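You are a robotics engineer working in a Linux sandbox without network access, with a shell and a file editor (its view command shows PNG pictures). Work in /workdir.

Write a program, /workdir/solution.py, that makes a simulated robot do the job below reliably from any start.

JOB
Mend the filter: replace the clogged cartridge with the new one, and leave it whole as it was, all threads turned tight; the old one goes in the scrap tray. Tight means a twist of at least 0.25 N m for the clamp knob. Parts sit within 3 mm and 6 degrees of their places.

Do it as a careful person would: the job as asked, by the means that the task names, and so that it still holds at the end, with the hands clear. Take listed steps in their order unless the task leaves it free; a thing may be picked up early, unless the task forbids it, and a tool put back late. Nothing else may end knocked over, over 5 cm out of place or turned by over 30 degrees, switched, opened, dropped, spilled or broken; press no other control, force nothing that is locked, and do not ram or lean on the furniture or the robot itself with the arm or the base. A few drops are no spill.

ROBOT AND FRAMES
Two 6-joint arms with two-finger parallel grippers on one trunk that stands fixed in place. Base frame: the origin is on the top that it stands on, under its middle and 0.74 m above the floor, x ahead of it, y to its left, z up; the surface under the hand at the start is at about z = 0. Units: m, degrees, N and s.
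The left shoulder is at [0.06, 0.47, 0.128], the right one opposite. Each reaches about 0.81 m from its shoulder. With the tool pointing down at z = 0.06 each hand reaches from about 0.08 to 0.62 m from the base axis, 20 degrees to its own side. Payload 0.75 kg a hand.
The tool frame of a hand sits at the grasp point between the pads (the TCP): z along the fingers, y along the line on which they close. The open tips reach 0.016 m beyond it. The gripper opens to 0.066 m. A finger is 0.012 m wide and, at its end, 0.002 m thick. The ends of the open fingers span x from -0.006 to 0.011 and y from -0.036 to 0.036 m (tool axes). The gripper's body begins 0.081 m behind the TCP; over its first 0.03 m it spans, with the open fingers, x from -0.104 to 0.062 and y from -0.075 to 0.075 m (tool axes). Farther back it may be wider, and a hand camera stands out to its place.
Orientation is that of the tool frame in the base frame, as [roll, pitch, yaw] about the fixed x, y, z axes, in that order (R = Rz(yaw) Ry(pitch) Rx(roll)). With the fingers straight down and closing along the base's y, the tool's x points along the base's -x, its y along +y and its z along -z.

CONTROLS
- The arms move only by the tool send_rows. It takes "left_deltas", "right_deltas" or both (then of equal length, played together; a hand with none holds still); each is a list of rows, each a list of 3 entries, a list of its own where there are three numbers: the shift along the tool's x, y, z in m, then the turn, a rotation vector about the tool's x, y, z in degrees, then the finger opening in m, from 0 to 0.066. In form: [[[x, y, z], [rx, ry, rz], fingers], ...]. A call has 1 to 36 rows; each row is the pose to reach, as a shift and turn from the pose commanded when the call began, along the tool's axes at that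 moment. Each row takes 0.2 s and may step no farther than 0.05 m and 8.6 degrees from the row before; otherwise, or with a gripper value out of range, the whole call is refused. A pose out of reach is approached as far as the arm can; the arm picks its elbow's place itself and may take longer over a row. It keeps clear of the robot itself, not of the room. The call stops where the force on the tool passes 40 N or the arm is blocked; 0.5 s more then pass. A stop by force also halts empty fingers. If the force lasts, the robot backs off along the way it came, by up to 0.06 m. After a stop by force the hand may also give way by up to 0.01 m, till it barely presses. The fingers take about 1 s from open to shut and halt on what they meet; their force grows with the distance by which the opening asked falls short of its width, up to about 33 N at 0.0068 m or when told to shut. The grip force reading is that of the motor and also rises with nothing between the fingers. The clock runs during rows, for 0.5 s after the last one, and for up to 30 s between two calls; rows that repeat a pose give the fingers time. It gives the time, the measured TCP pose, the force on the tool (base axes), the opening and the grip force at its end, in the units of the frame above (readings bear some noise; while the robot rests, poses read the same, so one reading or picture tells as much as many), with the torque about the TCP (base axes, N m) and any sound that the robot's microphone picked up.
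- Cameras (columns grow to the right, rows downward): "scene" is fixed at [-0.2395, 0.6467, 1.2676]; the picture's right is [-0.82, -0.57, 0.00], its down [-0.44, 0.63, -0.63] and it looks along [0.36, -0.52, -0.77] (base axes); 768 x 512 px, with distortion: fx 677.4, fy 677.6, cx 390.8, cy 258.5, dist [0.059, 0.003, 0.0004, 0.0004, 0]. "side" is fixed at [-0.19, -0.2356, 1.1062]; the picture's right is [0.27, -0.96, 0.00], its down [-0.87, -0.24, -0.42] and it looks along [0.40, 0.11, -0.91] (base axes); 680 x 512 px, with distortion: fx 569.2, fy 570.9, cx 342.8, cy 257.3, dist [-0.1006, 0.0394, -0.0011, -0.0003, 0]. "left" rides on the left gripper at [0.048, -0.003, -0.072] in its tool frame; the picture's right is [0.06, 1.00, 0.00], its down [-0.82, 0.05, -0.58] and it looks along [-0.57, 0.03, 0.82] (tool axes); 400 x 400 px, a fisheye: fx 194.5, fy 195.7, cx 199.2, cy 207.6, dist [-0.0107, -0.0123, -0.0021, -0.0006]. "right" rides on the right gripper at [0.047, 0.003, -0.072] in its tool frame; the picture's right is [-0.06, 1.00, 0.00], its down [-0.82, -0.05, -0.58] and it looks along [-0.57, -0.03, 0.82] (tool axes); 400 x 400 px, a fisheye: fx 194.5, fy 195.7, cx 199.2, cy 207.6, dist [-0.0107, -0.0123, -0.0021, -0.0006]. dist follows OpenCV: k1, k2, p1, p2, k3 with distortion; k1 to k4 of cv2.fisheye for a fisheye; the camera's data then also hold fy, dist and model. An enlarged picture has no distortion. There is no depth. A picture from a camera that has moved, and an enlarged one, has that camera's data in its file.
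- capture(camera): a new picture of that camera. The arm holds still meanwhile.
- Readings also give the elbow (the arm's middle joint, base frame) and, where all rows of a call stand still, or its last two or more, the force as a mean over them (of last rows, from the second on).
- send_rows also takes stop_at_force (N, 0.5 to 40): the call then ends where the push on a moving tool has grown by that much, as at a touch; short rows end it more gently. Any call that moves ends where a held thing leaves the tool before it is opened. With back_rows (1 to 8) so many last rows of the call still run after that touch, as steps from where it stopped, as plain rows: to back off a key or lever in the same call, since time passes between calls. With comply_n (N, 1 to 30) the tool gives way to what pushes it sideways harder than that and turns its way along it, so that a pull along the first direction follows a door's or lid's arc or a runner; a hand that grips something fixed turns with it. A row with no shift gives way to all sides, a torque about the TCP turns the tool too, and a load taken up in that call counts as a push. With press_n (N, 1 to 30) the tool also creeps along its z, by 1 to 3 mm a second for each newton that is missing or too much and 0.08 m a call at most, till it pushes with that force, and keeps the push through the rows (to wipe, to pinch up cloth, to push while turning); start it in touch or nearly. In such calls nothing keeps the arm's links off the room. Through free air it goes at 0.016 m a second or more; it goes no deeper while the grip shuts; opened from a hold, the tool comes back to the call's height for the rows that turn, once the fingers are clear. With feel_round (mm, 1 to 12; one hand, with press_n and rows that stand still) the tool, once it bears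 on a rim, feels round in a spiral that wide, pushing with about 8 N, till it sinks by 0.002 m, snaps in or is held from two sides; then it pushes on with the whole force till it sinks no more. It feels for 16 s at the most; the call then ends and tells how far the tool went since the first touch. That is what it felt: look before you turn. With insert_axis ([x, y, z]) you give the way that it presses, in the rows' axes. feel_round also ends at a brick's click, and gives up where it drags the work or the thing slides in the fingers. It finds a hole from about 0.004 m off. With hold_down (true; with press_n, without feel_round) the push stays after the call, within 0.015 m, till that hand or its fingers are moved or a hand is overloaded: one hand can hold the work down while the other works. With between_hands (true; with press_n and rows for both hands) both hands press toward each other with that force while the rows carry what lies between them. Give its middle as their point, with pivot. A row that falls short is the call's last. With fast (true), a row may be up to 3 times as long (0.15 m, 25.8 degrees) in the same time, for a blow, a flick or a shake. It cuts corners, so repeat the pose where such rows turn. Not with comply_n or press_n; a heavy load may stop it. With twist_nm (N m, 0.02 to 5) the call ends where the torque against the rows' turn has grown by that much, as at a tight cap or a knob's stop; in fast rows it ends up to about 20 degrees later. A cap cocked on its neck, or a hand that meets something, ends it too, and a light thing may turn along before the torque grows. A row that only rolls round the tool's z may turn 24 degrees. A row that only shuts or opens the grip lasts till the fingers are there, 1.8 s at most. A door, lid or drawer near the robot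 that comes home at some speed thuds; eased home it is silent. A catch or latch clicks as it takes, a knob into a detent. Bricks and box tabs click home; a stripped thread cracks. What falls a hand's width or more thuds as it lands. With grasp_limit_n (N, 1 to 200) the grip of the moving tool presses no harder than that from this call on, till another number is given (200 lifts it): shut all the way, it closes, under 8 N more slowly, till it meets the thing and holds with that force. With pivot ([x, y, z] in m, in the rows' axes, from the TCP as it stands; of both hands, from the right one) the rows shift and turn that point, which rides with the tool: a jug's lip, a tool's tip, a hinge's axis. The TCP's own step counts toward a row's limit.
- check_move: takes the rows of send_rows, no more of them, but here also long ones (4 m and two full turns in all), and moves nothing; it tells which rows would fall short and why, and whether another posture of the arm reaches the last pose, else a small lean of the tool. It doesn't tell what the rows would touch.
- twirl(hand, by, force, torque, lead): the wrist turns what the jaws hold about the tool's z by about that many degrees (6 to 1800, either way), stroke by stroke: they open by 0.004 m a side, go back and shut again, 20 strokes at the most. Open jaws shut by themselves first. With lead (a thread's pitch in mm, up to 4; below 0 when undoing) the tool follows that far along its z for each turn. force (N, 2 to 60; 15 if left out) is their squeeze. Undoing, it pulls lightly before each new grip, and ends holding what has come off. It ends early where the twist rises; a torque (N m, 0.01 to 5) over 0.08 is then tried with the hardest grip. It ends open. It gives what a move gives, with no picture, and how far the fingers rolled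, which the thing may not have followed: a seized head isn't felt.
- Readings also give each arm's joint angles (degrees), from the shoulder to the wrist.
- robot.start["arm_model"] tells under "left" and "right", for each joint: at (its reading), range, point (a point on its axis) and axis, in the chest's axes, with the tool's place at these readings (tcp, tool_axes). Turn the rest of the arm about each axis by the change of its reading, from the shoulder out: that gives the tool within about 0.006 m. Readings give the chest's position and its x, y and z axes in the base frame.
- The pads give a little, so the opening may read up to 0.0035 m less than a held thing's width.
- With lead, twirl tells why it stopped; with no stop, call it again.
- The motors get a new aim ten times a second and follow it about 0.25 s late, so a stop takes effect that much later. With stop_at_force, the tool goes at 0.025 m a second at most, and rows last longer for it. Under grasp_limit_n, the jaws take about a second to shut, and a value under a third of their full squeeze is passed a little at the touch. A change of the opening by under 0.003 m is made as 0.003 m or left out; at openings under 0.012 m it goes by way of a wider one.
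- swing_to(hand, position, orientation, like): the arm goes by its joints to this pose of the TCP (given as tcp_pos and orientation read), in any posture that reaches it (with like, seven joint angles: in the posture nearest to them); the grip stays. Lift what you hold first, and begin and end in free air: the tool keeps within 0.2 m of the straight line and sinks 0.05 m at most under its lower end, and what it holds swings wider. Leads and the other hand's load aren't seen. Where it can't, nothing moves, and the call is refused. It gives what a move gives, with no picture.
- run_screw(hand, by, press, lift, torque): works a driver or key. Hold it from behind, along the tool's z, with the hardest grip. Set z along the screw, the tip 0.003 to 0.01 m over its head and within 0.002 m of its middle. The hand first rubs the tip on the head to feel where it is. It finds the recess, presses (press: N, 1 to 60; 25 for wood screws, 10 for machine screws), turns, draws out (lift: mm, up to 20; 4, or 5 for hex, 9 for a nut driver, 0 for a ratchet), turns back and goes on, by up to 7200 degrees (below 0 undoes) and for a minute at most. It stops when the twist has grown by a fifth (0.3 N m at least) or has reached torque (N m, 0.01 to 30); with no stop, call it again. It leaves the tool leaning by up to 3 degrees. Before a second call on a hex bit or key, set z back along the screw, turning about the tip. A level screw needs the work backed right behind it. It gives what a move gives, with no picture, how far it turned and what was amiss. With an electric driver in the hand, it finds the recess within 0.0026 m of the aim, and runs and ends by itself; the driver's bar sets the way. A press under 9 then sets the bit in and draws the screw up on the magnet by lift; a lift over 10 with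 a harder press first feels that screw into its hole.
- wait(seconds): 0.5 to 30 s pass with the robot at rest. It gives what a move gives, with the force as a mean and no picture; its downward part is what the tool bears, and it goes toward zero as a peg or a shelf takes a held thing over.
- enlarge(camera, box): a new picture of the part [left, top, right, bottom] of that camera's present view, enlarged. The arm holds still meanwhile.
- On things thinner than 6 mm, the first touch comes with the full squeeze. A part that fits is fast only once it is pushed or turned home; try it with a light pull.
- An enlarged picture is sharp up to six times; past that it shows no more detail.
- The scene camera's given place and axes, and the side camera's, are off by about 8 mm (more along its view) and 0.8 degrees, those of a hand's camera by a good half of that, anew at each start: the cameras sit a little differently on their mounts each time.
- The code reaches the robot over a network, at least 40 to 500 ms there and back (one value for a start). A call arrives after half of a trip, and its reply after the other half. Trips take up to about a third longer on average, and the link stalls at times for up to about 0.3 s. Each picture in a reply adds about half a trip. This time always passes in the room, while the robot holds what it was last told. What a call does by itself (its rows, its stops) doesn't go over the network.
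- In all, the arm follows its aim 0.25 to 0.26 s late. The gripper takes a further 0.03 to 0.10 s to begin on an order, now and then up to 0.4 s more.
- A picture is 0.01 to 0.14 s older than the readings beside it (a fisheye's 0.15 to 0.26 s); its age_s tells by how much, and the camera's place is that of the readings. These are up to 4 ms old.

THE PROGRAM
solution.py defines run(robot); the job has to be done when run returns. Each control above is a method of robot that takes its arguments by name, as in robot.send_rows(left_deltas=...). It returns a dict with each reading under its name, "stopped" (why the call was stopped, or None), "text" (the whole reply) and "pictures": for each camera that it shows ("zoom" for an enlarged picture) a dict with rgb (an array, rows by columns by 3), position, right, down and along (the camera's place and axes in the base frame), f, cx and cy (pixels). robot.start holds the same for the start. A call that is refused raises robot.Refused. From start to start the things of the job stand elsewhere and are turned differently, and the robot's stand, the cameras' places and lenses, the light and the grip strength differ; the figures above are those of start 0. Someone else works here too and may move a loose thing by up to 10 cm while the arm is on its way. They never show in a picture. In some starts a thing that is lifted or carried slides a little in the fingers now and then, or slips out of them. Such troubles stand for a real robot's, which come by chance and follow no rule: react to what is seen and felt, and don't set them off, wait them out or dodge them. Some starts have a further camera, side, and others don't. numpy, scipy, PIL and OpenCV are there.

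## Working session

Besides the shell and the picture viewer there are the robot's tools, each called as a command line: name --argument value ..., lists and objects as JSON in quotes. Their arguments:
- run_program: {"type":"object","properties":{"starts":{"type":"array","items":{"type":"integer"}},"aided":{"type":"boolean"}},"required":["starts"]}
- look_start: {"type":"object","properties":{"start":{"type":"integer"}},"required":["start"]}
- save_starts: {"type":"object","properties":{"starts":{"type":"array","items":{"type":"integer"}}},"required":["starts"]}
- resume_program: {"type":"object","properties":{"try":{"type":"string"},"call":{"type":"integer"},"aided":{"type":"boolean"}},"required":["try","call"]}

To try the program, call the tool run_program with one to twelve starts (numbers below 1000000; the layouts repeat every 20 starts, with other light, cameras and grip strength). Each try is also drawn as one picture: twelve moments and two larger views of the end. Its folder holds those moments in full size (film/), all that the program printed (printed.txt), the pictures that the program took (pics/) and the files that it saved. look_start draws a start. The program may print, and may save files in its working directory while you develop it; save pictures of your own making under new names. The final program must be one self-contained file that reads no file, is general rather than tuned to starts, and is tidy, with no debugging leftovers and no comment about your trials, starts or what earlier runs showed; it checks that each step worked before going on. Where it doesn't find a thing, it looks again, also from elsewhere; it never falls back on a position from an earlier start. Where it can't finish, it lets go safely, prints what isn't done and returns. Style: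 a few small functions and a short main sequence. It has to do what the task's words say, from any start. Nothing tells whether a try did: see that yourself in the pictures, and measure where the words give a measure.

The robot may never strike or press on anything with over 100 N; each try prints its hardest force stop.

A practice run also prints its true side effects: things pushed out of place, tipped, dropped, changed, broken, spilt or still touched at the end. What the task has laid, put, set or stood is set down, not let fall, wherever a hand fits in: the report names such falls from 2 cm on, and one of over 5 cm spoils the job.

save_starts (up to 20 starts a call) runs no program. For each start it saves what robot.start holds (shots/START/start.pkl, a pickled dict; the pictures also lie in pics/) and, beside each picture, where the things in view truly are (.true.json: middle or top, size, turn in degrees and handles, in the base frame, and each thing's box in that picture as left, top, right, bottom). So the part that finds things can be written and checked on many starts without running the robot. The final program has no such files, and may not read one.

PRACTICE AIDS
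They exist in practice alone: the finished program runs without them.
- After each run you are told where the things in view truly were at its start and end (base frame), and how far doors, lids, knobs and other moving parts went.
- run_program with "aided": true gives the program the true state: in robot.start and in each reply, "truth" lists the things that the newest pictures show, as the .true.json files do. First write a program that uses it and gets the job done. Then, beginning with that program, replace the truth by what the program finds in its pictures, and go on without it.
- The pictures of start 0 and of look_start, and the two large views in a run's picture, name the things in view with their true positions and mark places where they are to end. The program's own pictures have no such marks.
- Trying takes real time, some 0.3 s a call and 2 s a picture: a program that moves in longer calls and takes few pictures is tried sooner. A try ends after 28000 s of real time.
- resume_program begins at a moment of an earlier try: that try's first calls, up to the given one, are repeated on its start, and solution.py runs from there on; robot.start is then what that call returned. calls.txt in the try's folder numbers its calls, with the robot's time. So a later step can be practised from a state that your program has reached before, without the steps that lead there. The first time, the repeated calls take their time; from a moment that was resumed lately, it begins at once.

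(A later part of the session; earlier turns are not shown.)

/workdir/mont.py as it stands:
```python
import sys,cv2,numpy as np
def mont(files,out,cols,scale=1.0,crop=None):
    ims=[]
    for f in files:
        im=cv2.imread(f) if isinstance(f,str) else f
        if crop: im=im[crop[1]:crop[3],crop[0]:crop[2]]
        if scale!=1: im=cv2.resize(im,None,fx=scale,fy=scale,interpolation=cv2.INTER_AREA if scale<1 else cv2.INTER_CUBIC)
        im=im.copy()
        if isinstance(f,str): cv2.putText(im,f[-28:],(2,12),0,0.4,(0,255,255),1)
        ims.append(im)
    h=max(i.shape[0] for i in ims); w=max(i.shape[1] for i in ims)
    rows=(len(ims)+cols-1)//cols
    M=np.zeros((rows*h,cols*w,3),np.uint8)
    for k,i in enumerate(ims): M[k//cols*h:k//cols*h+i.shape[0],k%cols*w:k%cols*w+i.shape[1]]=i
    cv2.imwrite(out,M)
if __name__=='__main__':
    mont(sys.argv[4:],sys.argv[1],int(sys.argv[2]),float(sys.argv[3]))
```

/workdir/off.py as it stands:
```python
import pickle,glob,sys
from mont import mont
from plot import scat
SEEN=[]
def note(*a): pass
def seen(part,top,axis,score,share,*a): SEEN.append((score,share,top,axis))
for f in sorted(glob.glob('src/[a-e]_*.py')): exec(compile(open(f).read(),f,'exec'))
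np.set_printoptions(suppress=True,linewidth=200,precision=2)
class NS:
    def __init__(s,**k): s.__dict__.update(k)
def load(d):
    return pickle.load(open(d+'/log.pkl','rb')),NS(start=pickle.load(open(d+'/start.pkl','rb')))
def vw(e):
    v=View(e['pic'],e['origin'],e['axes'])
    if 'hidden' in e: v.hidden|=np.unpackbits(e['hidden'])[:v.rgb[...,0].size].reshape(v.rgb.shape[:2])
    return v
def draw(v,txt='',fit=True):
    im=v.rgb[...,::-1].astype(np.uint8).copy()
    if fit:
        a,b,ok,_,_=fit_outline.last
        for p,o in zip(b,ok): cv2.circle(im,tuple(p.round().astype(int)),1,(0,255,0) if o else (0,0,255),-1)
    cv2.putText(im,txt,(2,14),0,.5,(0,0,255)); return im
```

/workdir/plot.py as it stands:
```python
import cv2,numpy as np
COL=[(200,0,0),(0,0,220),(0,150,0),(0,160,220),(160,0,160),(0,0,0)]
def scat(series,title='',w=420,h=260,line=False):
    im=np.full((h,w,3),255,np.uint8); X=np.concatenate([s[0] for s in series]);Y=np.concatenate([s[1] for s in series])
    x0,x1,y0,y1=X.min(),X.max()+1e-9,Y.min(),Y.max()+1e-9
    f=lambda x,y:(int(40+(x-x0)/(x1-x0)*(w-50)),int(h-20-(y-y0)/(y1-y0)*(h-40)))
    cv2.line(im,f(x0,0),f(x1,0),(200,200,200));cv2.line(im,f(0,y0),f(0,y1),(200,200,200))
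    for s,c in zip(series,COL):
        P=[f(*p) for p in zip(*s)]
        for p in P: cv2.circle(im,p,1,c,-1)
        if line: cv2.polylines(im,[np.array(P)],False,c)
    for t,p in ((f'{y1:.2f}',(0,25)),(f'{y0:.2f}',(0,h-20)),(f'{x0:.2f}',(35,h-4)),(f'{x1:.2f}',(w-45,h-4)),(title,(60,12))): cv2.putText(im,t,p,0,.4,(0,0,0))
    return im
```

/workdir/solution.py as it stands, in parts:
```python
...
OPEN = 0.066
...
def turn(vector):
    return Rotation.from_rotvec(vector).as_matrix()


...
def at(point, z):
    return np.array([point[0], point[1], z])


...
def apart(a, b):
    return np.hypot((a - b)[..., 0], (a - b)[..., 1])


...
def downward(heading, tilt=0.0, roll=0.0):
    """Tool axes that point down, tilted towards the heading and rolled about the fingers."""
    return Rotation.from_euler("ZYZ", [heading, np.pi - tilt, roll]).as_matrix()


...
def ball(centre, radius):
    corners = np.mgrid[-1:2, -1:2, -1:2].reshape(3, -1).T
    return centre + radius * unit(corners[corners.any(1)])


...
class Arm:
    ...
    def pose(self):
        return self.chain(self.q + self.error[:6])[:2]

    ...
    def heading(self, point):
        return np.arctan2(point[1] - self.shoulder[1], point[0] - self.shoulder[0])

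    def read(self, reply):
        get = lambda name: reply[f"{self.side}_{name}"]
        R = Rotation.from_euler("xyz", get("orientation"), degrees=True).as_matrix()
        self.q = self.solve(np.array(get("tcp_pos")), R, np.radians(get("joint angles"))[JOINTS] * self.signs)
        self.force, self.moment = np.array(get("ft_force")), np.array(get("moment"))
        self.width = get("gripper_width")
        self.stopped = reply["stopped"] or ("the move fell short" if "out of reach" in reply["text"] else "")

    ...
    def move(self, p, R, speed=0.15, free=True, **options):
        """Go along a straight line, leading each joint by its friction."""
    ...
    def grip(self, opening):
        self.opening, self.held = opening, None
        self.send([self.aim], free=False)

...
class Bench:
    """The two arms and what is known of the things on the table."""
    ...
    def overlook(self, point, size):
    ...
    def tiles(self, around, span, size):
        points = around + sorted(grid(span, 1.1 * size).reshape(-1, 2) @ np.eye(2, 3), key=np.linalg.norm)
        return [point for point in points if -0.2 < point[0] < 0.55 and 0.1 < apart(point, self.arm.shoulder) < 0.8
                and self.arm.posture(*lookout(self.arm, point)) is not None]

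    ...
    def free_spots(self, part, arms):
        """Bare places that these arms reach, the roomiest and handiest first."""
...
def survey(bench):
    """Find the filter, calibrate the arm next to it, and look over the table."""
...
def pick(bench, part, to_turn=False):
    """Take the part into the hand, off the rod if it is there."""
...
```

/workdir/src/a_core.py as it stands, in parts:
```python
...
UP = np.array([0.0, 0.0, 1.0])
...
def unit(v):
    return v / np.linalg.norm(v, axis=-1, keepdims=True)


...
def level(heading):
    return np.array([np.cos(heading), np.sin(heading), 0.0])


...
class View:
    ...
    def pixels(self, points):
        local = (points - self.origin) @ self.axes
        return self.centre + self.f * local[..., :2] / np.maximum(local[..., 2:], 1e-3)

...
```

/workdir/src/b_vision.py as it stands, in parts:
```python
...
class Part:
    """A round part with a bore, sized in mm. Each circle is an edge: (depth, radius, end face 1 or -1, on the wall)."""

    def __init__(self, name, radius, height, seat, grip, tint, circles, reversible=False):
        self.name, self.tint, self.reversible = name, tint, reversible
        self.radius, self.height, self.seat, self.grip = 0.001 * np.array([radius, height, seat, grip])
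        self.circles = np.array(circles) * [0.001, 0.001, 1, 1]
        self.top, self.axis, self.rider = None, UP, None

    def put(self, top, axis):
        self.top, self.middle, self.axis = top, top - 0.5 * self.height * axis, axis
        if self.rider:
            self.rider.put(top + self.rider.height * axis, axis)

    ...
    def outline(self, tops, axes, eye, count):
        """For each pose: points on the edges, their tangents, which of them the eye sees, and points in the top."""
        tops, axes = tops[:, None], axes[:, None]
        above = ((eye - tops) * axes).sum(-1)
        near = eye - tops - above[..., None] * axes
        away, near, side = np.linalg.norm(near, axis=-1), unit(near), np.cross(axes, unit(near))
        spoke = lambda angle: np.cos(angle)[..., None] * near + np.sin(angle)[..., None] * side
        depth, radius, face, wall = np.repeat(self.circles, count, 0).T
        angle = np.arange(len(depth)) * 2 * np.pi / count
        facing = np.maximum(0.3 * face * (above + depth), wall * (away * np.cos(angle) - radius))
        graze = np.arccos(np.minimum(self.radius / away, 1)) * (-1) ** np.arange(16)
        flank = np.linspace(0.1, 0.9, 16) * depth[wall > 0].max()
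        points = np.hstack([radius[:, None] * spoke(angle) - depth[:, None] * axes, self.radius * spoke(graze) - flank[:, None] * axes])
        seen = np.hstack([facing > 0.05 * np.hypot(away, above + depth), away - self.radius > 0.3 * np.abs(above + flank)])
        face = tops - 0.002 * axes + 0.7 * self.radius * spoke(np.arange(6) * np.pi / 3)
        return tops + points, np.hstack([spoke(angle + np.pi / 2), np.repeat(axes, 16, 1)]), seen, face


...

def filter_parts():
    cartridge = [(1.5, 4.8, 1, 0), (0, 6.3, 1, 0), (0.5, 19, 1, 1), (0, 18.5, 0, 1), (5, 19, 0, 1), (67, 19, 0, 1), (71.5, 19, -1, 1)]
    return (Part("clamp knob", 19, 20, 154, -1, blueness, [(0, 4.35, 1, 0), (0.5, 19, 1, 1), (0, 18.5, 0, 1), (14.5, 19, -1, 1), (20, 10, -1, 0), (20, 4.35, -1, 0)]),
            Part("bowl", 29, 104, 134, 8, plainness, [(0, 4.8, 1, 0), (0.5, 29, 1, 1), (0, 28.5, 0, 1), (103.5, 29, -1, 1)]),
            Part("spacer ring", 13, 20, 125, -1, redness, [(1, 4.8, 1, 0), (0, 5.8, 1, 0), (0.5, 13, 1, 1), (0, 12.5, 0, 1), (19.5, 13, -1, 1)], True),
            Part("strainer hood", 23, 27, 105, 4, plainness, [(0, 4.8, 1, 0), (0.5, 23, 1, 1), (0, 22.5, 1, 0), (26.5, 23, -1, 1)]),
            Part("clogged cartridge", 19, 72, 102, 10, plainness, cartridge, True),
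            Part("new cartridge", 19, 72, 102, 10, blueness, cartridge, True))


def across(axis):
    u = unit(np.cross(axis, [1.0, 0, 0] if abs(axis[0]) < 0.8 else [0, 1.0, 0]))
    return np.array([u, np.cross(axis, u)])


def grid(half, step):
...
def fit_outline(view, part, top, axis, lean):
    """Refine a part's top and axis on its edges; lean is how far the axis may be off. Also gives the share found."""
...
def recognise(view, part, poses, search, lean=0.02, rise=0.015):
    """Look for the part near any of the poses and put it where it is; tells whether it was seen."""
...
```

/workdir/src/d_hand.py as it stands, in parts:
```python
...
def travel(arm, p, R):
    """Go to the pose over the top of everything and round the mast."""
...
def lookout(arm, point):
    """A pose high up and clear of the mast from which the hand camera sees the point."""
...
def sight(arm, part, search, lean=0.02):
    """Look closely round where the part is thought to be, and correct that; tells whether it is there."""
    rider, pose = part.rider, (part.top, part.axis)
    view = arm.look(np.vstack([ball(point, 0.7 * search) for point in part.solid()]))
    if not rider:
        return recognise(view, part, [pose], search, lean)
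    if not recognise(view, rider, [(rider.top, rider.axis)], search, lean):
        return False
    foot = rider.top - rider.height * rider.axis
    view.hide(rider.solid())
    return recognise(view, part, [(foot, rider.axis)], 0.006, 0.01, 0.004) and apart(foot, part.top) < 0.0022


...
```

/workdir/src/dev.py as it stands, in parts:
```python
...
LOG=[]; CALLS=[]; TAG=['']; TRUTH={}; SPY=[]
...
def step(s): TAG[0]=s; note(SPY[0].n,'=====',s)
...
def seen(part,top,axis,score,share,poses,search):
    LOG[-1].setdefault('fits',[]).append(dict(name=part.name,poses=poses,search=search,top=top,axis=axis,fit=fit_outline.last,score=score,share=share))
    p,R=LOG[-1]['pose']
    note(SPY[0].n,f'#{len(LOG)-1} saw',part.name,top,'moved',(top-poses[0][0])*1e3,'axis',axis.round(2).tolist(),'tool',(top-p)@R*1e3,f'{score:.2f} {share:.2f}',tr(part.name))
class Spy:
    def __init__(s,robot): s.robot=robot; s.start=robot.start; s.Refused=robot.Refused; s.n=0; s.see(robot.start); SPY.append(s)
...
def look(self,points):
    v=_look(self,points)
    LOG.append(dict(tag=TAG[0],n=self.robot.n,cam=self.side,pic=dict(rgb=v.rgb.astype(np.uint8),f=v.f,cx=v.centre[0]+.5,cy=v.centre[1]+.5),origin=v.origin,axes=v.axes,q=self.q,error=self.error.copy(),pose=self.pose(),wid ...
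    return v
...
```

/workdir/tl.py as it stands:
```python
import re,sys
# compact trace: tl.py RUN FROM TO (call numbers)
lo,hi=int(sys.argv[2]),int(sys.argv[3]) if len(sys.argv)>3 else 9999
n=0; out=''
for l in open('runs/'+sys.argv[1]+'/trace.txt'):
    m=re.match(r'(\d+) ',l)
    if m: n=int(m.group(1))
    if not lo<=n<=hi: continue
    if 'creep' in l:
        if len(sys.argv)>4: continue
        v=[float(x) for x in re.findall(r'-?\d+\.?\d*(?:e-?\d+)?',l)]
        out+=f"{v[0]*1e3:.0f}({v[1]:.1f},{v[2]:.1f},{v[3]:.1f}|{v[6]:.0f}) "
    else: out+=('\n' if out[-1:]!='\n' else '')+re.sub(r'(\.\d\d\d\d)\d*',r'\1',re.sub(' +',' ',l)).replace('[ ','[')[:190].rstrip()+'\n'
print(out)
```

View /workdir/v/a.png

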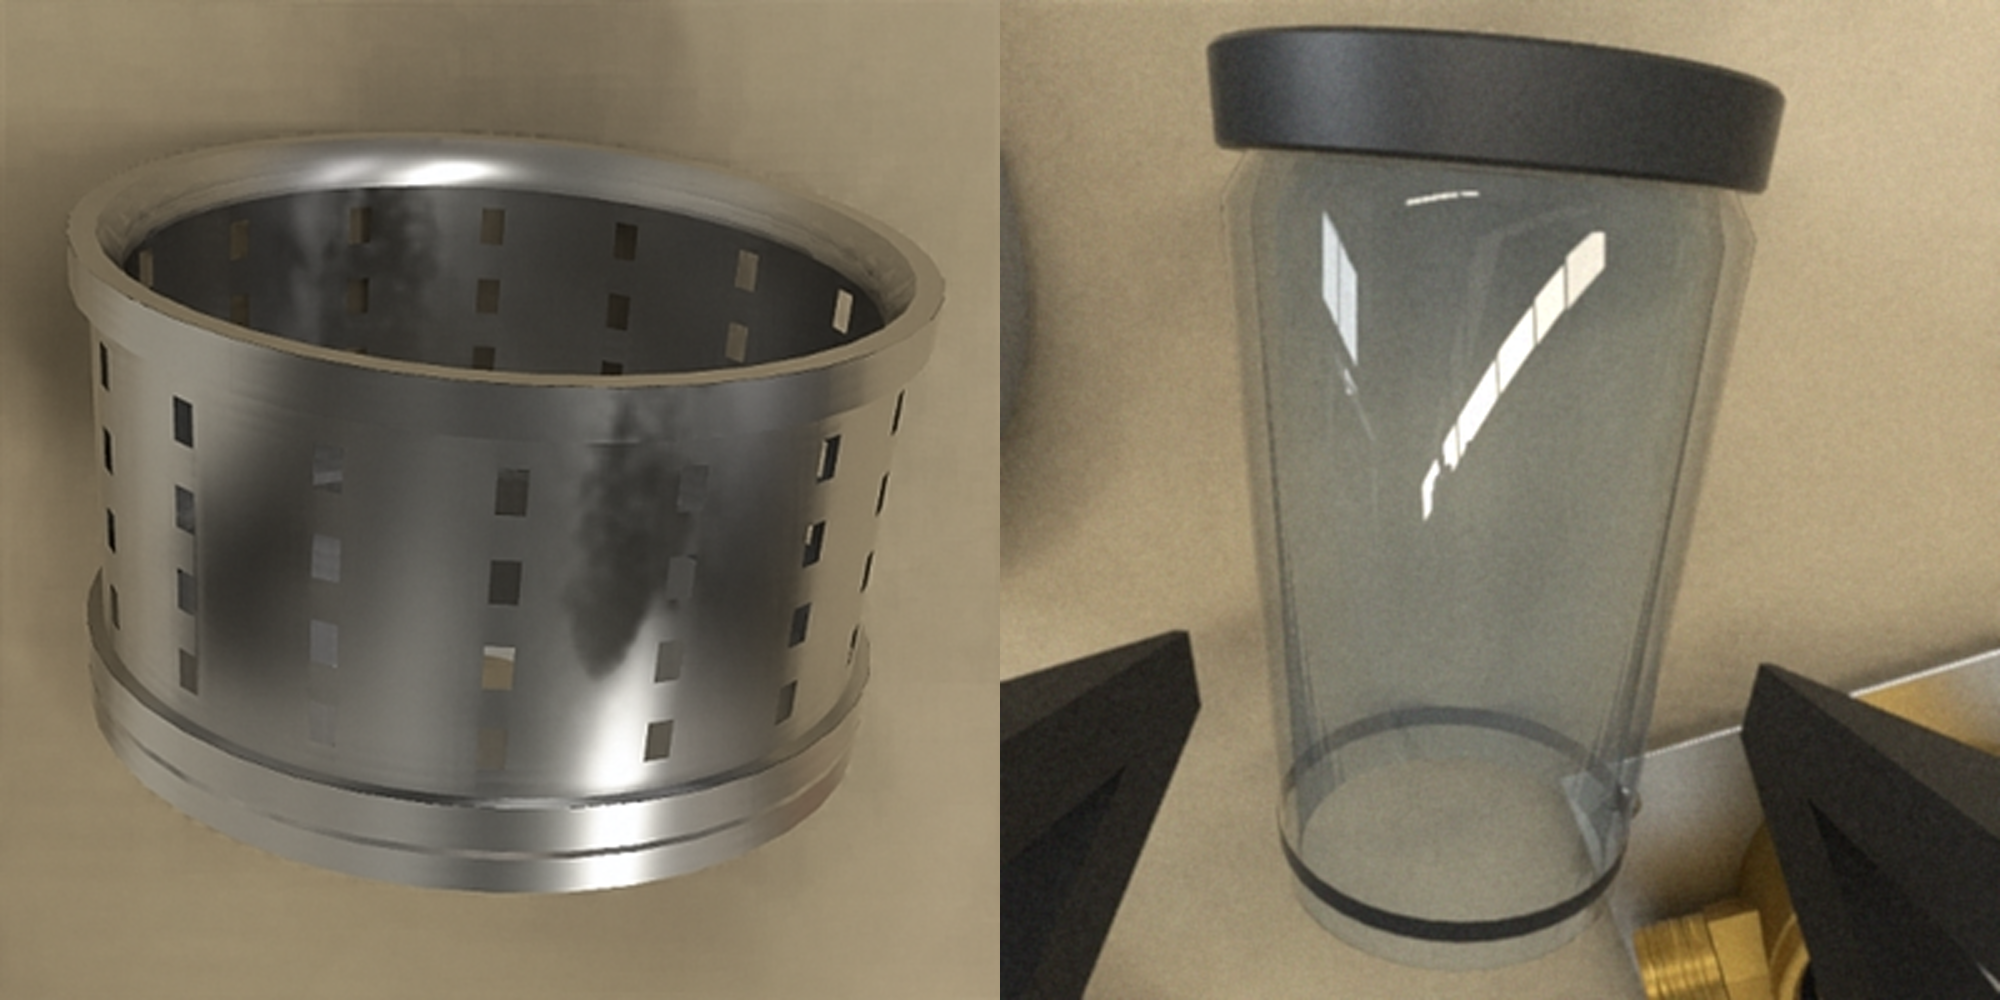

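```bash
cd /workdir && python - <<'E'
from off import *
L0,_=load('runs/019_start0'); L5,_=load('runs/019_start5')
def solve(e,name,h,curves,x0off):
    v=vw(e); c=np.array(e['truth'][name]['centre']); best=None
    A=np.radians(np.arange(0,360,.25)); free=[(k,i) for k,cv in enumerate(curves) for i in cv[2]]
    def res(x):
        ax=unit(level(x[3])+x[4]*UP); top=c+x[:3]*1e-3+ax*h/2e3; par=np.array([cv[:2] for cv in curves],float); out=[]
        for (k,i),d in zip(free,x[5:]): par[k,i]+=d
        for (d,r),cv in zip(par,curves):
            px=(v.pixels(top-d*1e-3*ax+r*1e-3*np.c_[np.cos(A),np.sin(A)]@across(ax))+.5)*2.5-.5; P=np.array(cv[3])-[x0off,0]
            k=np.linalg.norm(px[None]-P[:,None],axis=-1).argmin(1); t=unit(px[(k+1)%len(A)]-px[k]); o=P-px[k]; out+=list(o[:,0]*t[:,1]-o[:,1]*t[:,0])
        return np.r_[out,x[4]*100,x[:3]*.05]
    f=min((least_squares(res,np.r_[0,0,0,a,0,np.zeros(len(free))]) for a in np.arange(8)*.785),key=lambda f:f.cost)
    print(name,f.x[:5],np.degrees(f.x[3]),np.abs(f.fun).max(),[(k,'dr'[i],round(curves[k][i]+d,2)) for (k,i),d in zip(free,f.x[5:])])
solve(L5[58],'strainer hood',27,[(27,23,(),[(67,222),(945,290),(440,133),(540,388),(200,330),(800,368),(800,187)]),(0.3,23,(),[(540,891),(300,858),(750,850),(130,765),(845,760)]),
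 (6,23,(0,),[(530,808),(300,778),(750,768),(88,620),(869,660)]),(3,23,(0,),[(540,854),(300,823),(750,814)]),(25,20,(0,1),[(400,187),(200,215),(700,218),(850,285),(130,262),(885,325)]),(27,21.5,(1,),[(98,235),(916,292),(560,375),(200,315)]),(24,23,(0,),[(540,441),(75,300),(930,360)])],0)
solve(L0[80],'filter bowl',104,[(.5,29,(),[(1208,48),(1350,27),(1500,33),(1700,63),(1784,100)]),(9,29,(0,),[(1217,143),(1500,162),(1768,188)]),
 (91,29,(0,1),[(1460,921),(1350,900),(1580,895),(1450,706),(1279,820),(1630,830)]),(95,29,(0,1),[(1460,940),(1350,918),(1580,913),(1450,725)]),(104,28,(1,),[(1460,968),(1350,946),(1570,942)])],1000)
E
```

```text
strainer hood [-3.89 -4.77 -0.32  1.12  0.  ] 64.00652633258625 4.158016842696116 [(2, 'd', np.float64(5.44)), (3, 'd', np.float64(2.64)), (4, 'd', np.float64(24.23)), (4, 'r', np.float64(20.42)), (5, 'r', np.float64(21.62)), (6, 'd', np.float64(24.43))]
filter bowl [-7.81  1.4  -0.68  2.72 -0.  ] 155.71396385769236 2.4567809827223126 [(1, 'd', np.float64(8.07)), (2, 'd', np.float64(93.58)), (2, 'r', np.float64(29.15)), (3, 'd', np.float64(97.73)), (3, 'r', np.float64(28.92)), (4, 'r', np.float64(28.59))]
```

```bash
cd /workdir && python - <<'E'
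s=open('src/b_vision.py').read()
a=s.index("def filter_parts"); b=s.index("def across")
s=s[:a]+'''def filter_parts():
    knob = [(0, 4.35, 1, 0), (0.5, 19, 1, 1), (0, 18.5, 0, 1), (14.5, 19, -1, 1), (20, 10, -1, 0), (20, 4.35, -1, 0)]
    bowl = [(0, 4.8, 1, 0), (0.5, 29, 1, 1), (0, 28.5, 0, 1), (8, 29, -1, 1), (94, 29, -1, 1), (98, 29, -1, 1), (104, 28.5, -1, 1)]
    ring = [(1, 4.8, 1, 0), (0, 5.8, 1, 0), (0.5, 13, 1, 1), (0, 12.5, 0, 1), (19.5, 13, -1, 1)]
    hood = [(0, 4.8, 1, 0), (0.4, 23, 1, 1), (2.7, 23, 0, 1), (5.5, 23, 0, 1), (27, 23, -1, 1), (27, 21.6, -1, 0), (3, 4.8, -0.2, 0)]
    cartridge = [(1.5, 4.8, 1, 0), (0, 6.3, 1, 0), (0.5, 19, 1, 1), (0, 18.5, 0, 1), (5, 19, 0, 1), (67, 19, 0, 1), (71.5, 19, -1, 1)]
    return (Part("clamp knob", knob, blueness, radius=19, waist=19, height=20, seat=154, grip=-1),
            Part("bowl", bowl, plainness, radius=29, waist=28.5, height=104, seat=134, grip=8),
            Part("spacer ring", ring, redness, radius=13, waist=13, height=20, seat=125, grip=-1, reversible=True),
            Part("strainer hood", hood, plainness, radius=23, waist=22, height=27, seat=105, grip=4),
            Part("clogged cartridge", cartridge, plainness, radius=19, waist=19, height=72, seat=102, grip=10, reversible=True),
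            Part("new cartridge", cartridge, blueness, radius=19, waist=19, height=72, seat=102, grip=10, reversible=True))


'''+s[b:]
s=s.replace("def __init__(self, name, radius, height, seat, grip, tint, circles, reversible=False):","def __init__(self, name, circles, tint, radius, waist, height, seat, grip, reversible=False):")
s=s.replace("self.radius, self.height, self.seat, self.grip = 0.001 * np.array([radius, height, seat, grip])","self.radius, self.waist, self.height, self.seat, self.grip = 0.001 * np.array([radius, waist, height, seat, grip])")
s=s.replace("self.radius * spoke(graze)","self.waist * spoke(graze)")
open('src/b_vision.py','w').write(s)
s=open('src/d_hand.py').read()
s=s.replace('''    return recognise(view, part, [(foot, rider.axis)], 0.006, 0.01, 0.004) and apart(foot, part.top) < 0.0022
''','''    share, top, axis, fit_outline.last = fit_outline(view, part, foot, rider.axis, 0.01)
    seen(part, top, axis, 1, share, [(foot, axis)], 0)
    part.put(top, axis)
    return share > 0.6 and apart(foot, top) < 0.0022
''')
open('src/d_hand.py','w').write(s)
E
cat > t3.py <<'E'

def run(robot):
    b=Bench(robot); survey(b); arm=b.arm; rng=np.random.default_rng(int(abs(b.rod[0])*1e8))
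    name=lambda p:{'bowl':'filter bowl'}.get(p.name,p.name)
    for part in (b.knob,b.bowl,b.hood,b.old,b.new):
        step('drop '+part.name)
        try:
            pick(b,part); spot=b.free_spots(part,[arm])[0]
            R=downward(arm.heading(spot))@turn(np.radians(rng.uniform(3,25))*level(rng.uniform(0,6.3)))
            travel(arm,at(spot,arm.pose()[0][2]),downward(arm.heading(spot))); arm.move(at(spot,part.height+rng.uniform(.08,.17)),R)
        except Failed as e: print(e)
        arm.grip(OPEN); part.put(at(part.top,part.height),UP); travel(arm,*lookout(arm,part.middle))
    TRUTH.clear(); step('tiles')
    for tile in b.tiles(at(0.7*b.rod+0.3*arm.shoulder,0),0.17,0.135): b.overlook(tile,.135); LOG[-1]['pt']=tile
    robot.capture(camera='scene'); out=[]
    for part in b.parts:
        t=TRUTH.get(name(part)); out.append((part.name[:7],t and t['tilt']))
        if not t or t['centre'][2]<0: continue
        c=np.array(t['centre'])
        try:
            for k in range(2):
                tile=at(c+rng.uniform(-.075,.075,3),.02); step('wide '+part.name); b.overlook(tile,.135); LOG[-1]['pt']=tile
                step('zoom '+part.name); arm.look(ball(c,np.hypot(part.radius,part.height/2)+.025))
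            if apart(c,b.rod)>.075 and apart(c,0)>.15 and .2<apart(c,arm.shoulder)<.55 and c[0]<b.rod[0]+.05:
                step('near '+part.name); travel(arm,at(c,max(.125,t['foot_top_z'][1]+.04)),downward(arm.heading(c),0,rng.uniform(-1,1))); arm.look(ball(c,np.hypot(part.radius,part.height/2)+.015))
        except Failed as e: print(e)
    print(out)
E
cat src/[a-z]_*.py t3.py src/dev.py > solution.py; python tl.py 019_start5 0 100 x | cut -c1-170 | grep -v stroke | head -50; python - <<'E'
import numpy as np,cv2,glob
from mont import mont
mont([cv2.applyColorMap(np.uint8(np.clip(np.load(f).astype(float)[::-1,::-1]*1000+128,0,255)),cv2.COLORMAP_JET)*(np.abs(np.load(f)[::-1,::-1,None])>.006).astype(np.uint8) for f in sorted(glob.glob('runs/019*/room.npy'))],'v/a.png',4,1.5,(30,30,290,220))
E
```

```text
2 #0 saw clamp knob [0.2032 0.138 0.1452] moved [3.2 38. -8.8] axis [-0.06, -0.03, 1.0] tool [69.2 16.8 153.2] 0.93 0.86 T[0.185, 0.15, 0.144] 0
fingers [8.4 -2.2 -6.3] 0.1762
8 #3 saw clamp knob [0.1978 0.1395 0.1449] moved [-5.5 1.5 -9.1] axis [-0.05, -0.0, 1.0] tool [3.5 -3.4 104.9] 0.91 0.80 T[0.185, 0.15, 0.144] 0
10 #4 saw clamp knob [0.1964 0.142 0.1571] moved [-3.2 1.3 3.1] axis [-0.09, 0.03, 1.0] tool [2.1 -2.8 70.9] 0.85 0.77 T[0.185, 0.15, 0.144] 0
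12 #5 saw clamp knob [0.1764 0.1512 0.1519] moved [0.9 -0.4 -2.1] axis [0.01, -0.03, 1.0] tool [-0.4 0. 50.2] 0.85 0.84 T[0.185, 0.15, 0.144] 0
14 #6 saw clamp knob [0.181 0.1482 0.153 ] moved [-0. -0.8 -1. ] axis [-0.01, -0.02, 1.0] tool [-0.8 -0.3 49.3] 0.87 0.85 T[0.185, 0.15, 0.144] 0
16 #7 saw clamp knob [0.1787 0.1475 0.1532] moved [-0.2 -0.2 -0.8] axis [0.01, -0.01, 1.0] tool [0. -0.8 60.2] 0.86 0.85 T[0.185, 0.15, 0.144] 0
18 #8 saw clamp knob [0.1786 0.147 0.1539] moved [0.2161 0.0832 -0.1534] axis [0.01, -0.0, 1.0] tool [-3.3 3.1 58.3] 0.88 0.87 T[0.185, 0.15, 0.144] 0
20 #9 saw clamp knob [0.1787 0.1465 0.154 ] moved [0.0069 -0.0891 -0.0139] axis [0.01, -0.03, 1.0] tool [-1.7 -1.4 58.5] 0.94 0.83 T[0.185, 0.15, 0.144] 0
22 #10 saw clamp knob [0.1789 0.1466 0.1537] moved [0.2277 0.1075 -0.2793] axis [0.0, -0.01, 1.0] tool [-1.7 -0.4 63.1] 0.88 0.90 T[0.185, 0.15, 0.144] 0
24 #11 saw clamp knob [0.1793 0.1461 0.1535] moved [0.4394 -0.1358 -0.49 ] axis [0.01, -0.02, 1.0] tool [41.4 0. 40.6] 0.94 0.88 T[0.185, 0.15, 0.144] 0
26 #12 saw clamp knob [0.1787 0.146 0.1537] moved [-0.3776 -0.0525 -0.3138] axis [0.0, -0.01, 1.0] tool [-1. -0.3 28.7] 0.85 0.91 T[0.185, 0.15, 0.144] 0
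cal 10 [0.1789 0.146 0.154 ] 3.195 [0.5 0.2 -0.6 2.9 1.6 4. ] [8.3 -1.9 -6.3]
47 #22 saw new cartridge [0.1737 -0.0209 0.0752] moved [-26.3 -20.9 3.2] axis [0.01, 0.02, 1.0] tool [-4.4 -34.4 243.2] 0.88 0.68 T[0.182, -0.02, 0.036] 0
tray 0.9035 [0.1834 -0.1769 0.042 ] [1. 0. 0.]
49 ===== put_aside clamp knob
choose True 0.0046 [0.1789 0.146 0.155 ] [-70.4 -1.2 105.8 -2.9 74.1 -4. ]
51 #24 saw clamp knob [0.1789 0.1459 0.154 ] moved [-0.022 -0.1275 0.0179] axis [0.01, -0.01, 1.0] tool [4.9 0.5 37.8] 0.88 0.85 T[0.185, 0.15, 0.144] 0
54 #25 saw clamp knob [0.1788 0.1457 0.154 ] moved [-0.0531 -0.1405 -0.0192] axis [0.01, -0.01, 1.0] tool [-0.3 -0.7 29.2] 0.87 0.92 T[0.185, 0.15, 0.144] 0
59 close clamp knob 0.0362
63 close clamp knob 0.0366
65 #26 saw clamp knob [0.1787 0.1458 0.1546] moved [-0.041 -0.0255 0.1188] axis [-0.01, -0.01, 1.0] tool [0. 0.2 1.1] 0.74 0.94 T[0.185, 0.15, 0.145] 0
69 close clamp knob 0.0368
71 #27 saw clamp knob [0.1788 0.1456 0.1556] moved [-0.1325 -0.4579 0.4474] axis [-0.01, -0.01, 1.0] tool [0.7 0.2 1.2] 0.74 0.96 T[0.185, 0.15, 0.146] 0
79 close clamp knob 0.0368
81 #28 saw clamp knob [0.1789 0.1457 0.1564] moved [0.1168 -0.3745 0.5642] axis [-0.01, -0.01, 1.0] tool [0.3877 0.259 -0.0492] 0.74 0.96 T[0.185, 0.15, 0.147] 0
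85 close clamp knob 0.0365
87 #29 saw clamp knob [0.1788 0.1459 0.1576] moved [-0.1 -0.2 0.8] axis [-0.0, -0.01, 1.0] tool [-0.1 0.2 -0.6] 0.73 0.96 T[0.185, 0.15, 0.148] 0
92 close clamp knob 0.0358
94 #30 saw clamp knob [0.1786 0.1458 0.1586] moved [-0.4413 -0.1715 0.3161] axis [-0.01, -0.01, 1.0] tool [0.7 0.3 -1.1] 0.69 0.95 T[0.185, 0.15, 0.149] 0
100 close clamp knob 0.0358
```

View /workdir/v/a.png

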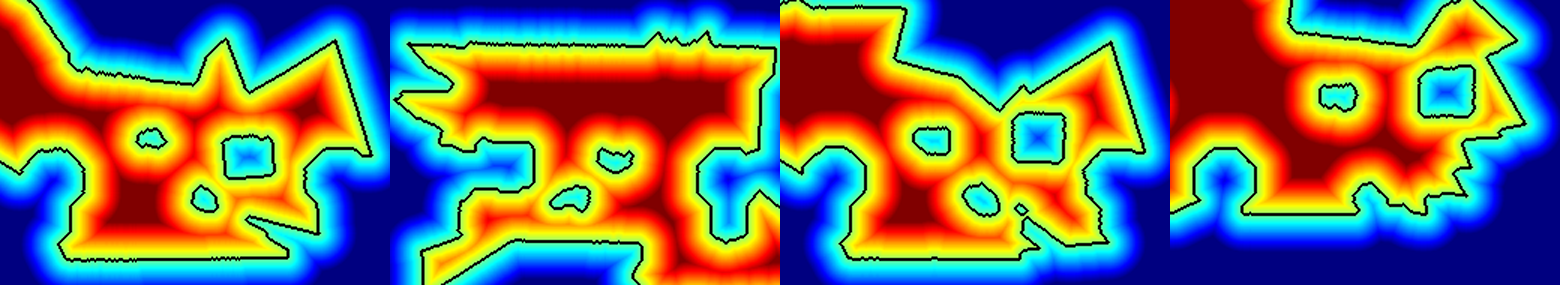

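run_program --starts '[1,2,4,7,12,14,16,19]' --aided true

```text
start 1: the program ran to its end; ended at 445 s after 260 calls; force stops 0; side effects: filter old was dropped, not set down; picture: runs/020_start1/film.png
truly, at the start (base frame, m): new cartridge middle [0.235, -0.041, 0.036], turned -127.0 degrees; strainer hood middle [0.185, 0.15, 0.092], turned -90.0 degrees; filter bowl middle [0.185, 0.15, 0.082], turned -90.0 degrees; clamp knob middle [0.185, 0.15, 0.144], turned -90.0 degrees; clogged cartridge middle [0.185, 0.15, 0.066], turned -90.0 degrees; scrap tray top [0.195, -0.185, 0.004], turned -90.0 degrees; leaflet middle [0.463, 0.039, 0.133], turned -84.0 degrees; scrap tray middle [0.195, -0.185, 0.018], turned -90.0 degrees
truly, at the end (base frame, m): new cartridge middle [0.185, 0.258, 0.02], turned -42.0 degrees; strainer hood middle [0.204, 0.352, 0.014], turned -35.0 degrees; spacer ring middle [0.047, 0.053, 0.013], turned 75.0 degrees; filter bowl middle [0.112, 0.032, 0.028], turned 59.0 degrees; clamp knob middle [0.036, 0.296, 0.019], turned 15.0 degrees; clogged cartridge middle [0.323, 0.171, 0.019], turned -19.0 degrees; scrap tray top [0.195, -0.185, 0.004], turned -90.0 degrees; leaflet middle [0.463, 0.039, 0.133], turned -84.0 degrees; scrap tray middle [0.195, -0.185, 0.018], turned -90.0 degrees
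[('clamp k', 90), ('bowl', 90), ('spacer ', 90), ('straine', 0), ('clogged', 90), ('new car', 90)]

start 2: the program ran to its end; ended at 407 s after 228 calls; force stops 0; side effects: filter old was dropped, not set down; picture: runs/020_start2/film.png
truly, at the start (base frame, m): new cartridge middle [0.141, 0.125, 0.036], turned 161.0 degrees; strainer hood middle [0.285, 0.15, 0.092], turned -90.0 degrees; filter bowl middle [0.285, 0.15, 0.082], turned -90.0 degrees; clamp knob middle [0.285, 0.15, 0.144], turned -90.0 degrees; clogged cartridge middle [0.285, 0.15, 0.066], turned -90.0 degrees; scrap tray top [0.295, -0.185, 0.004], turned -90.0 degrees; leaflet middle [0.49, 0.196, 0.133], turned -92.0 degrees; scrap tray middle [0.295, -0.185, 0.018], turned -90.0 degrees
truly, at the end (base frame, m): 
[('clamp k', None), ('bowl', None), ('spacer ', None), ('straine', None), ('clogged', None), ('new car', None)]

start 4: the program ran to its end; ended at 451 s after 280 calls; force stops 0; side effects: filter old was dropped, not set down; picture: runs/020_start4/film.png
truly, at the start (base frame, m): new cartridge middle [0.152, 0.035, 0.036], turned -121.0 degrees; strainer hood middle [0.285, 0.15, 0.092], turned -90.0 degrees; filter bowl middle [0.285, 0.15, 0.082], turned -90.0 degrees; clamp knob middle [0.285, 0.15, 0.144], turned -90.0 degrees; clogged cartridge middle [0.285, 0.15, 0.066], turned -90.0 degrees; scrap tray top [0.295, -0.185, 0.004], turned -90.0 degrees; leaflet middle [0.518, 0.197, 0.133], turned -100.0 degrees; scrap tray middle [0.295, -0.185, 0.018], turned -90.0 degrees
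truly, at the end (base frame, m): new cartridge middle [0.346, 0.319, 0.02], turned -140.0 degrees; strainer hood middle [0.256, 0.286, 0.014], turned -86.0 degrees; spacer ring middle [0.251, 0.289, 0.037], turned -83.0 degrees; filter bowl middle [0.085, 0.129, 0.029], turned -84.0 degrees; clamp knob middle [0.126, 0.277, 0.019], turned -152.0 degrees; clogged cartridge middle [0.135, 0.333, 0.02], turned -99.0 degrees; scrap tray top [0.295, -0.185, 0.004], turned -90.0 degrees; leaflet middle [0.518, 0.197, 0.133], turned -100.0 degrees; scrap tray middle [0.295, -0.185, 0.018], turned -90.0 degrees
[('clamp k', 90), ('bowl', 90), ('spacer ', 0), ('straine', 0), ('clogged', 90), ('new car', 90)]

start 7: the program ran to its end; ended at 516 s after 298 calls; force stops 0; side effects: filter old was dropped, not set down; picture: runs/020_start7/film.png
truly, at the start (base frame, m): new cartridge middle [0.178, -0.004, 0.036], turned -76.0 degrees; strainer hood middle [0.185, 0.15, 0.092], turned -90.0 degrees; filter bowl middle [0.185, 0.15, 0.082], turned -90.0 degrees; clamp knob middle [0.185, 0.15, 0.144], turned -90.0 degrees; clogged cartridge middle [0.185, 0.15, 0.066], turned -90.0 degrees; scrap tray top [0.195, -0.185, 0.004], turned -90.0 degrees; leaflet middle [0.407, 0.163, 0.133], turned -80.0 degrees; scrap tray middle [0.195, -0.185, 0.018], turned -90.0 degrees
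truly, at the end (base frame, m): new cartridge middle [-0.081, 0.279, 0.02], turned -180.0 degrees; strainer hood middle [0.188, 0.298, 0.014], turned -62.0 degrees; spacer ring middle [0.189, 0.289, 0.037], turned -75.0 degrees; filter bowl middle [-0.164, 0.242, 0.029], turned -174.0 degrees; clamp knob middle [0.076, 0.229, 0.01], turned 21.0 degrees; clogged cartridge middle [0.05, 0.258, 0.02], turned -60.0 degrees; scrap tray top [0.195, -0.185, 0.004], turned -90.0 degrees; scrap tray middle [0.195, -0.185, 0.018], turned -90.0 degrees
[('clamp k', 0), ('bowl', 90), ('spacer ', 0), ('straine', 0), ('clogged', 90), ('new car', 90)]

start 12: the program ran to its end; ended at 459 s after 272 calls; force stops 0; side effects: filter old was dropped, not set down; picture: runs/020_start12/film.png
truly, at the start (base frame, m): new cartridge middle [0.138, 0.077, 0.036], turned 120.0 degrees; strainer hood middle [0.235, 0.1, 0.092], turned -90.0 degrees; spacer ring middle [0.235, 0.1, 0.115], turned -90.0 degrees; filter bowl middle [0.235, 0.1, 0.082], turned -90.0 degrees; clamp knob middle [0.235, 0.1, 0.144], turned -90.0 degrees; clogged cartridge middle [0.235, 0.1, 0.066], turned -90.0 degrees; scrap tray top [0.178, -0.104, 0.004], turned -34.0 degrees; leaflet middle [0.554, 0.129, 0.133], turned -86.0 degrees; scrap tray middle [0.178, -0.104, 0.018], turned -34.0 degrees
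truly, at the end (base frame, m): new cartridge middle [0.116, 0.267, 0.02], turned 111.0 degrees; strainer hood middle [0.336, 0.187, 0.014], turned -68.0 degrees; spacer ring middle [0.334, 0.182, 0.037], turned -68.0 degrees; filter bowl middle [0.126, 0.137, 0.028], turned -126.0 degrees; clamp knob middle [0.2, 0.423, 0.01], turned -168.0 degrees; clogged cartridge middle [0.411, 0.265, 0.019], turned -118.0 degrees; scrap tray top [0.178, -0.104, 0.004], turned -34.0 degrees; scrap tray middle [0.178, -0.104, 0.018], turned -34.0 degrees
[('clamp k', 0), ('bowl', 90), ('spacer ', 0), ('straine', 0), ('clogged', 90), ('new car', 90)]

start 14: the program ran to its end; ended at 474 s after 279 calls; force stops 0; side effects: filter old was dropped, not set down; picture: runs/020_start14/film.png
truly, at the start (base frame, m): new cartridge middle [0.332, 0.073, 0.036], turned 114.0 degrees; strainer hood middle [0.235, 0.1, 0.092], turned -90.0 degrees; spacer ring middle [0.235, 0.1, 0.115], turned -90.0 degrees; filter bowl middle [0.235, 0.1, 0.082], turned -90.0 degrees; clamp knob middle [0.235, 0.1, 0.144], turned -90.0 degrees; clogged cartridge middle [0.235, 0.1, 0.066], turned -90.0 degrees; scrap tray top [0.176, -0.069, 0.004], turned 21.0 degrees; leaflet middle [0.515, 0.215, 0.133], turned -102.0 degrees; scrap tray middle [0.176, -0.069, 0.018], turned 21.0 degrees
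truly, at the end (base frame, m): new cartridge middle [0.164, 0.212, 0.02], turned -106.0 degrees; strainer hood middle [0.101, 0.078, 0.014], turned -94.0 degrees; spacer ring middle [0.17, 0.136, 0.01], turned -51.0 degrees; filter bowl middle [0.087, 0.325, 0.028], turned -100.0 degrees; clamp knob middle [0.142, 0.258, 0.01], turned 97.0 degrees; clogged cartridge middle [-0.043, 0.252, 0.02], turned -104.0 degrees; scrap tray top [0.176, -0.069, 0.004], turned 21.0 degrees; scrap tray middle [0.176, -0.069, 0.018], turned 21.0 degrees; leaflet middle [0.515, 0.215, 0.133], turned -102.0 degrees
[('clamp k', 0), ('bowl', 90), ('spacer ', 180), ('straine', 0), ('clogged', 90), ('new car', 90)]

start 16: the program ran to its end; ended at 436 s after 253 calls; force stops 0; side effects: filter old was dropped, not set down; picture: runs/020_start16/film.png
truly, at the start (base frame, m): new cartridge middle [0.153, 0.025, 0.036], turned 100.0 degrees; strainer hood middle [0.185, 0.15, 0.092], turned -90.0 degrees; spacer ring middle [0.185, 0.15, 0.115], turned -90.0 degrees; filter bowl middle [0.185, 0.15, 0.082], turned -90.0 degrees; clamp knob middle [0.185, 0.15, 0.144], turned -90.0 degrees; clogged cartridge middle [0.185, 0.15, 0.066], turned -90.0 degrees; scrap tray top [0.195, -0.185, 0.004], turned -90.0 degrees; leaflet middle [0.494, 0.282, 0.133], turned -92.0 degrees; scrap tray middle [0.195, -0.185, 0.018], turned -90.0 degrees
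truly, at the end (base frame, m): new cartridge middle [0.198, 0.409, 0.019], turned 39.0 degrees; strainer hood middle [0.25, 0.262, 0.014], turned -59.0 degrees; spacer ring middle [0.352, 0.346, 0.01], turned -126.0 degrees; filter bowl middle [0.023, 0.125, 0.029], turned -27.0 degrees; clamp knob middle [0.341, 0.093, 0.01], turned -39.0 degrees; clogged cartridge middle [0.302, 0.197, 0.02], turned 148.0 degrees; scrap tray top [0.195, -0.185, 0.004], turned -90.0 degrees; leaflet middle [0.495, 0.282, 0.133], turned -91.0 degrees; scrap tray middle [0.195, -0.185, 0.018], turned -90.0 degrees
[('clamp k', 0), ('bowl', 90), ('spacer ', 180), ('straine', 0), ('clogged', 90), ('new car', 90)]

start 19: the program ran to its end; ended at 451 s after 236 calls; force stops 0; side effects: none; picture: runs/020_start19/film.png
truly, at the start (base frame, m): new cartridge middle [0.148, 0.027, 0.036], turned -74.0 degrees; strainer hood middle [0.115, -0.1, 0.092], turned 90.0 degrees; spacer ring middle [0.115, -0.1, 0.115], turned 90.0 degrees; filter bowl middle [0.115, -0.1, 0.082], turned 90.0 degrees; clamp knob middle [0.115, -0.1, 0.144], turned 90.0 degrees; clogged cartridge middle [0.115, -0.1, 0.066], turned 90.0 degrees; scrap tray top [0.105, 0.235, 0.004], turned 90.0 degrees; scrap tray middle [0.105, 0.235, 0.018], turned 90.0 degrees
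truly, at the end (base frame, m): 
[('clamp k', None), ('bowl', None), ('spacer ', None), ('straine', None), ('clogged', None), ('new car', None)]
```

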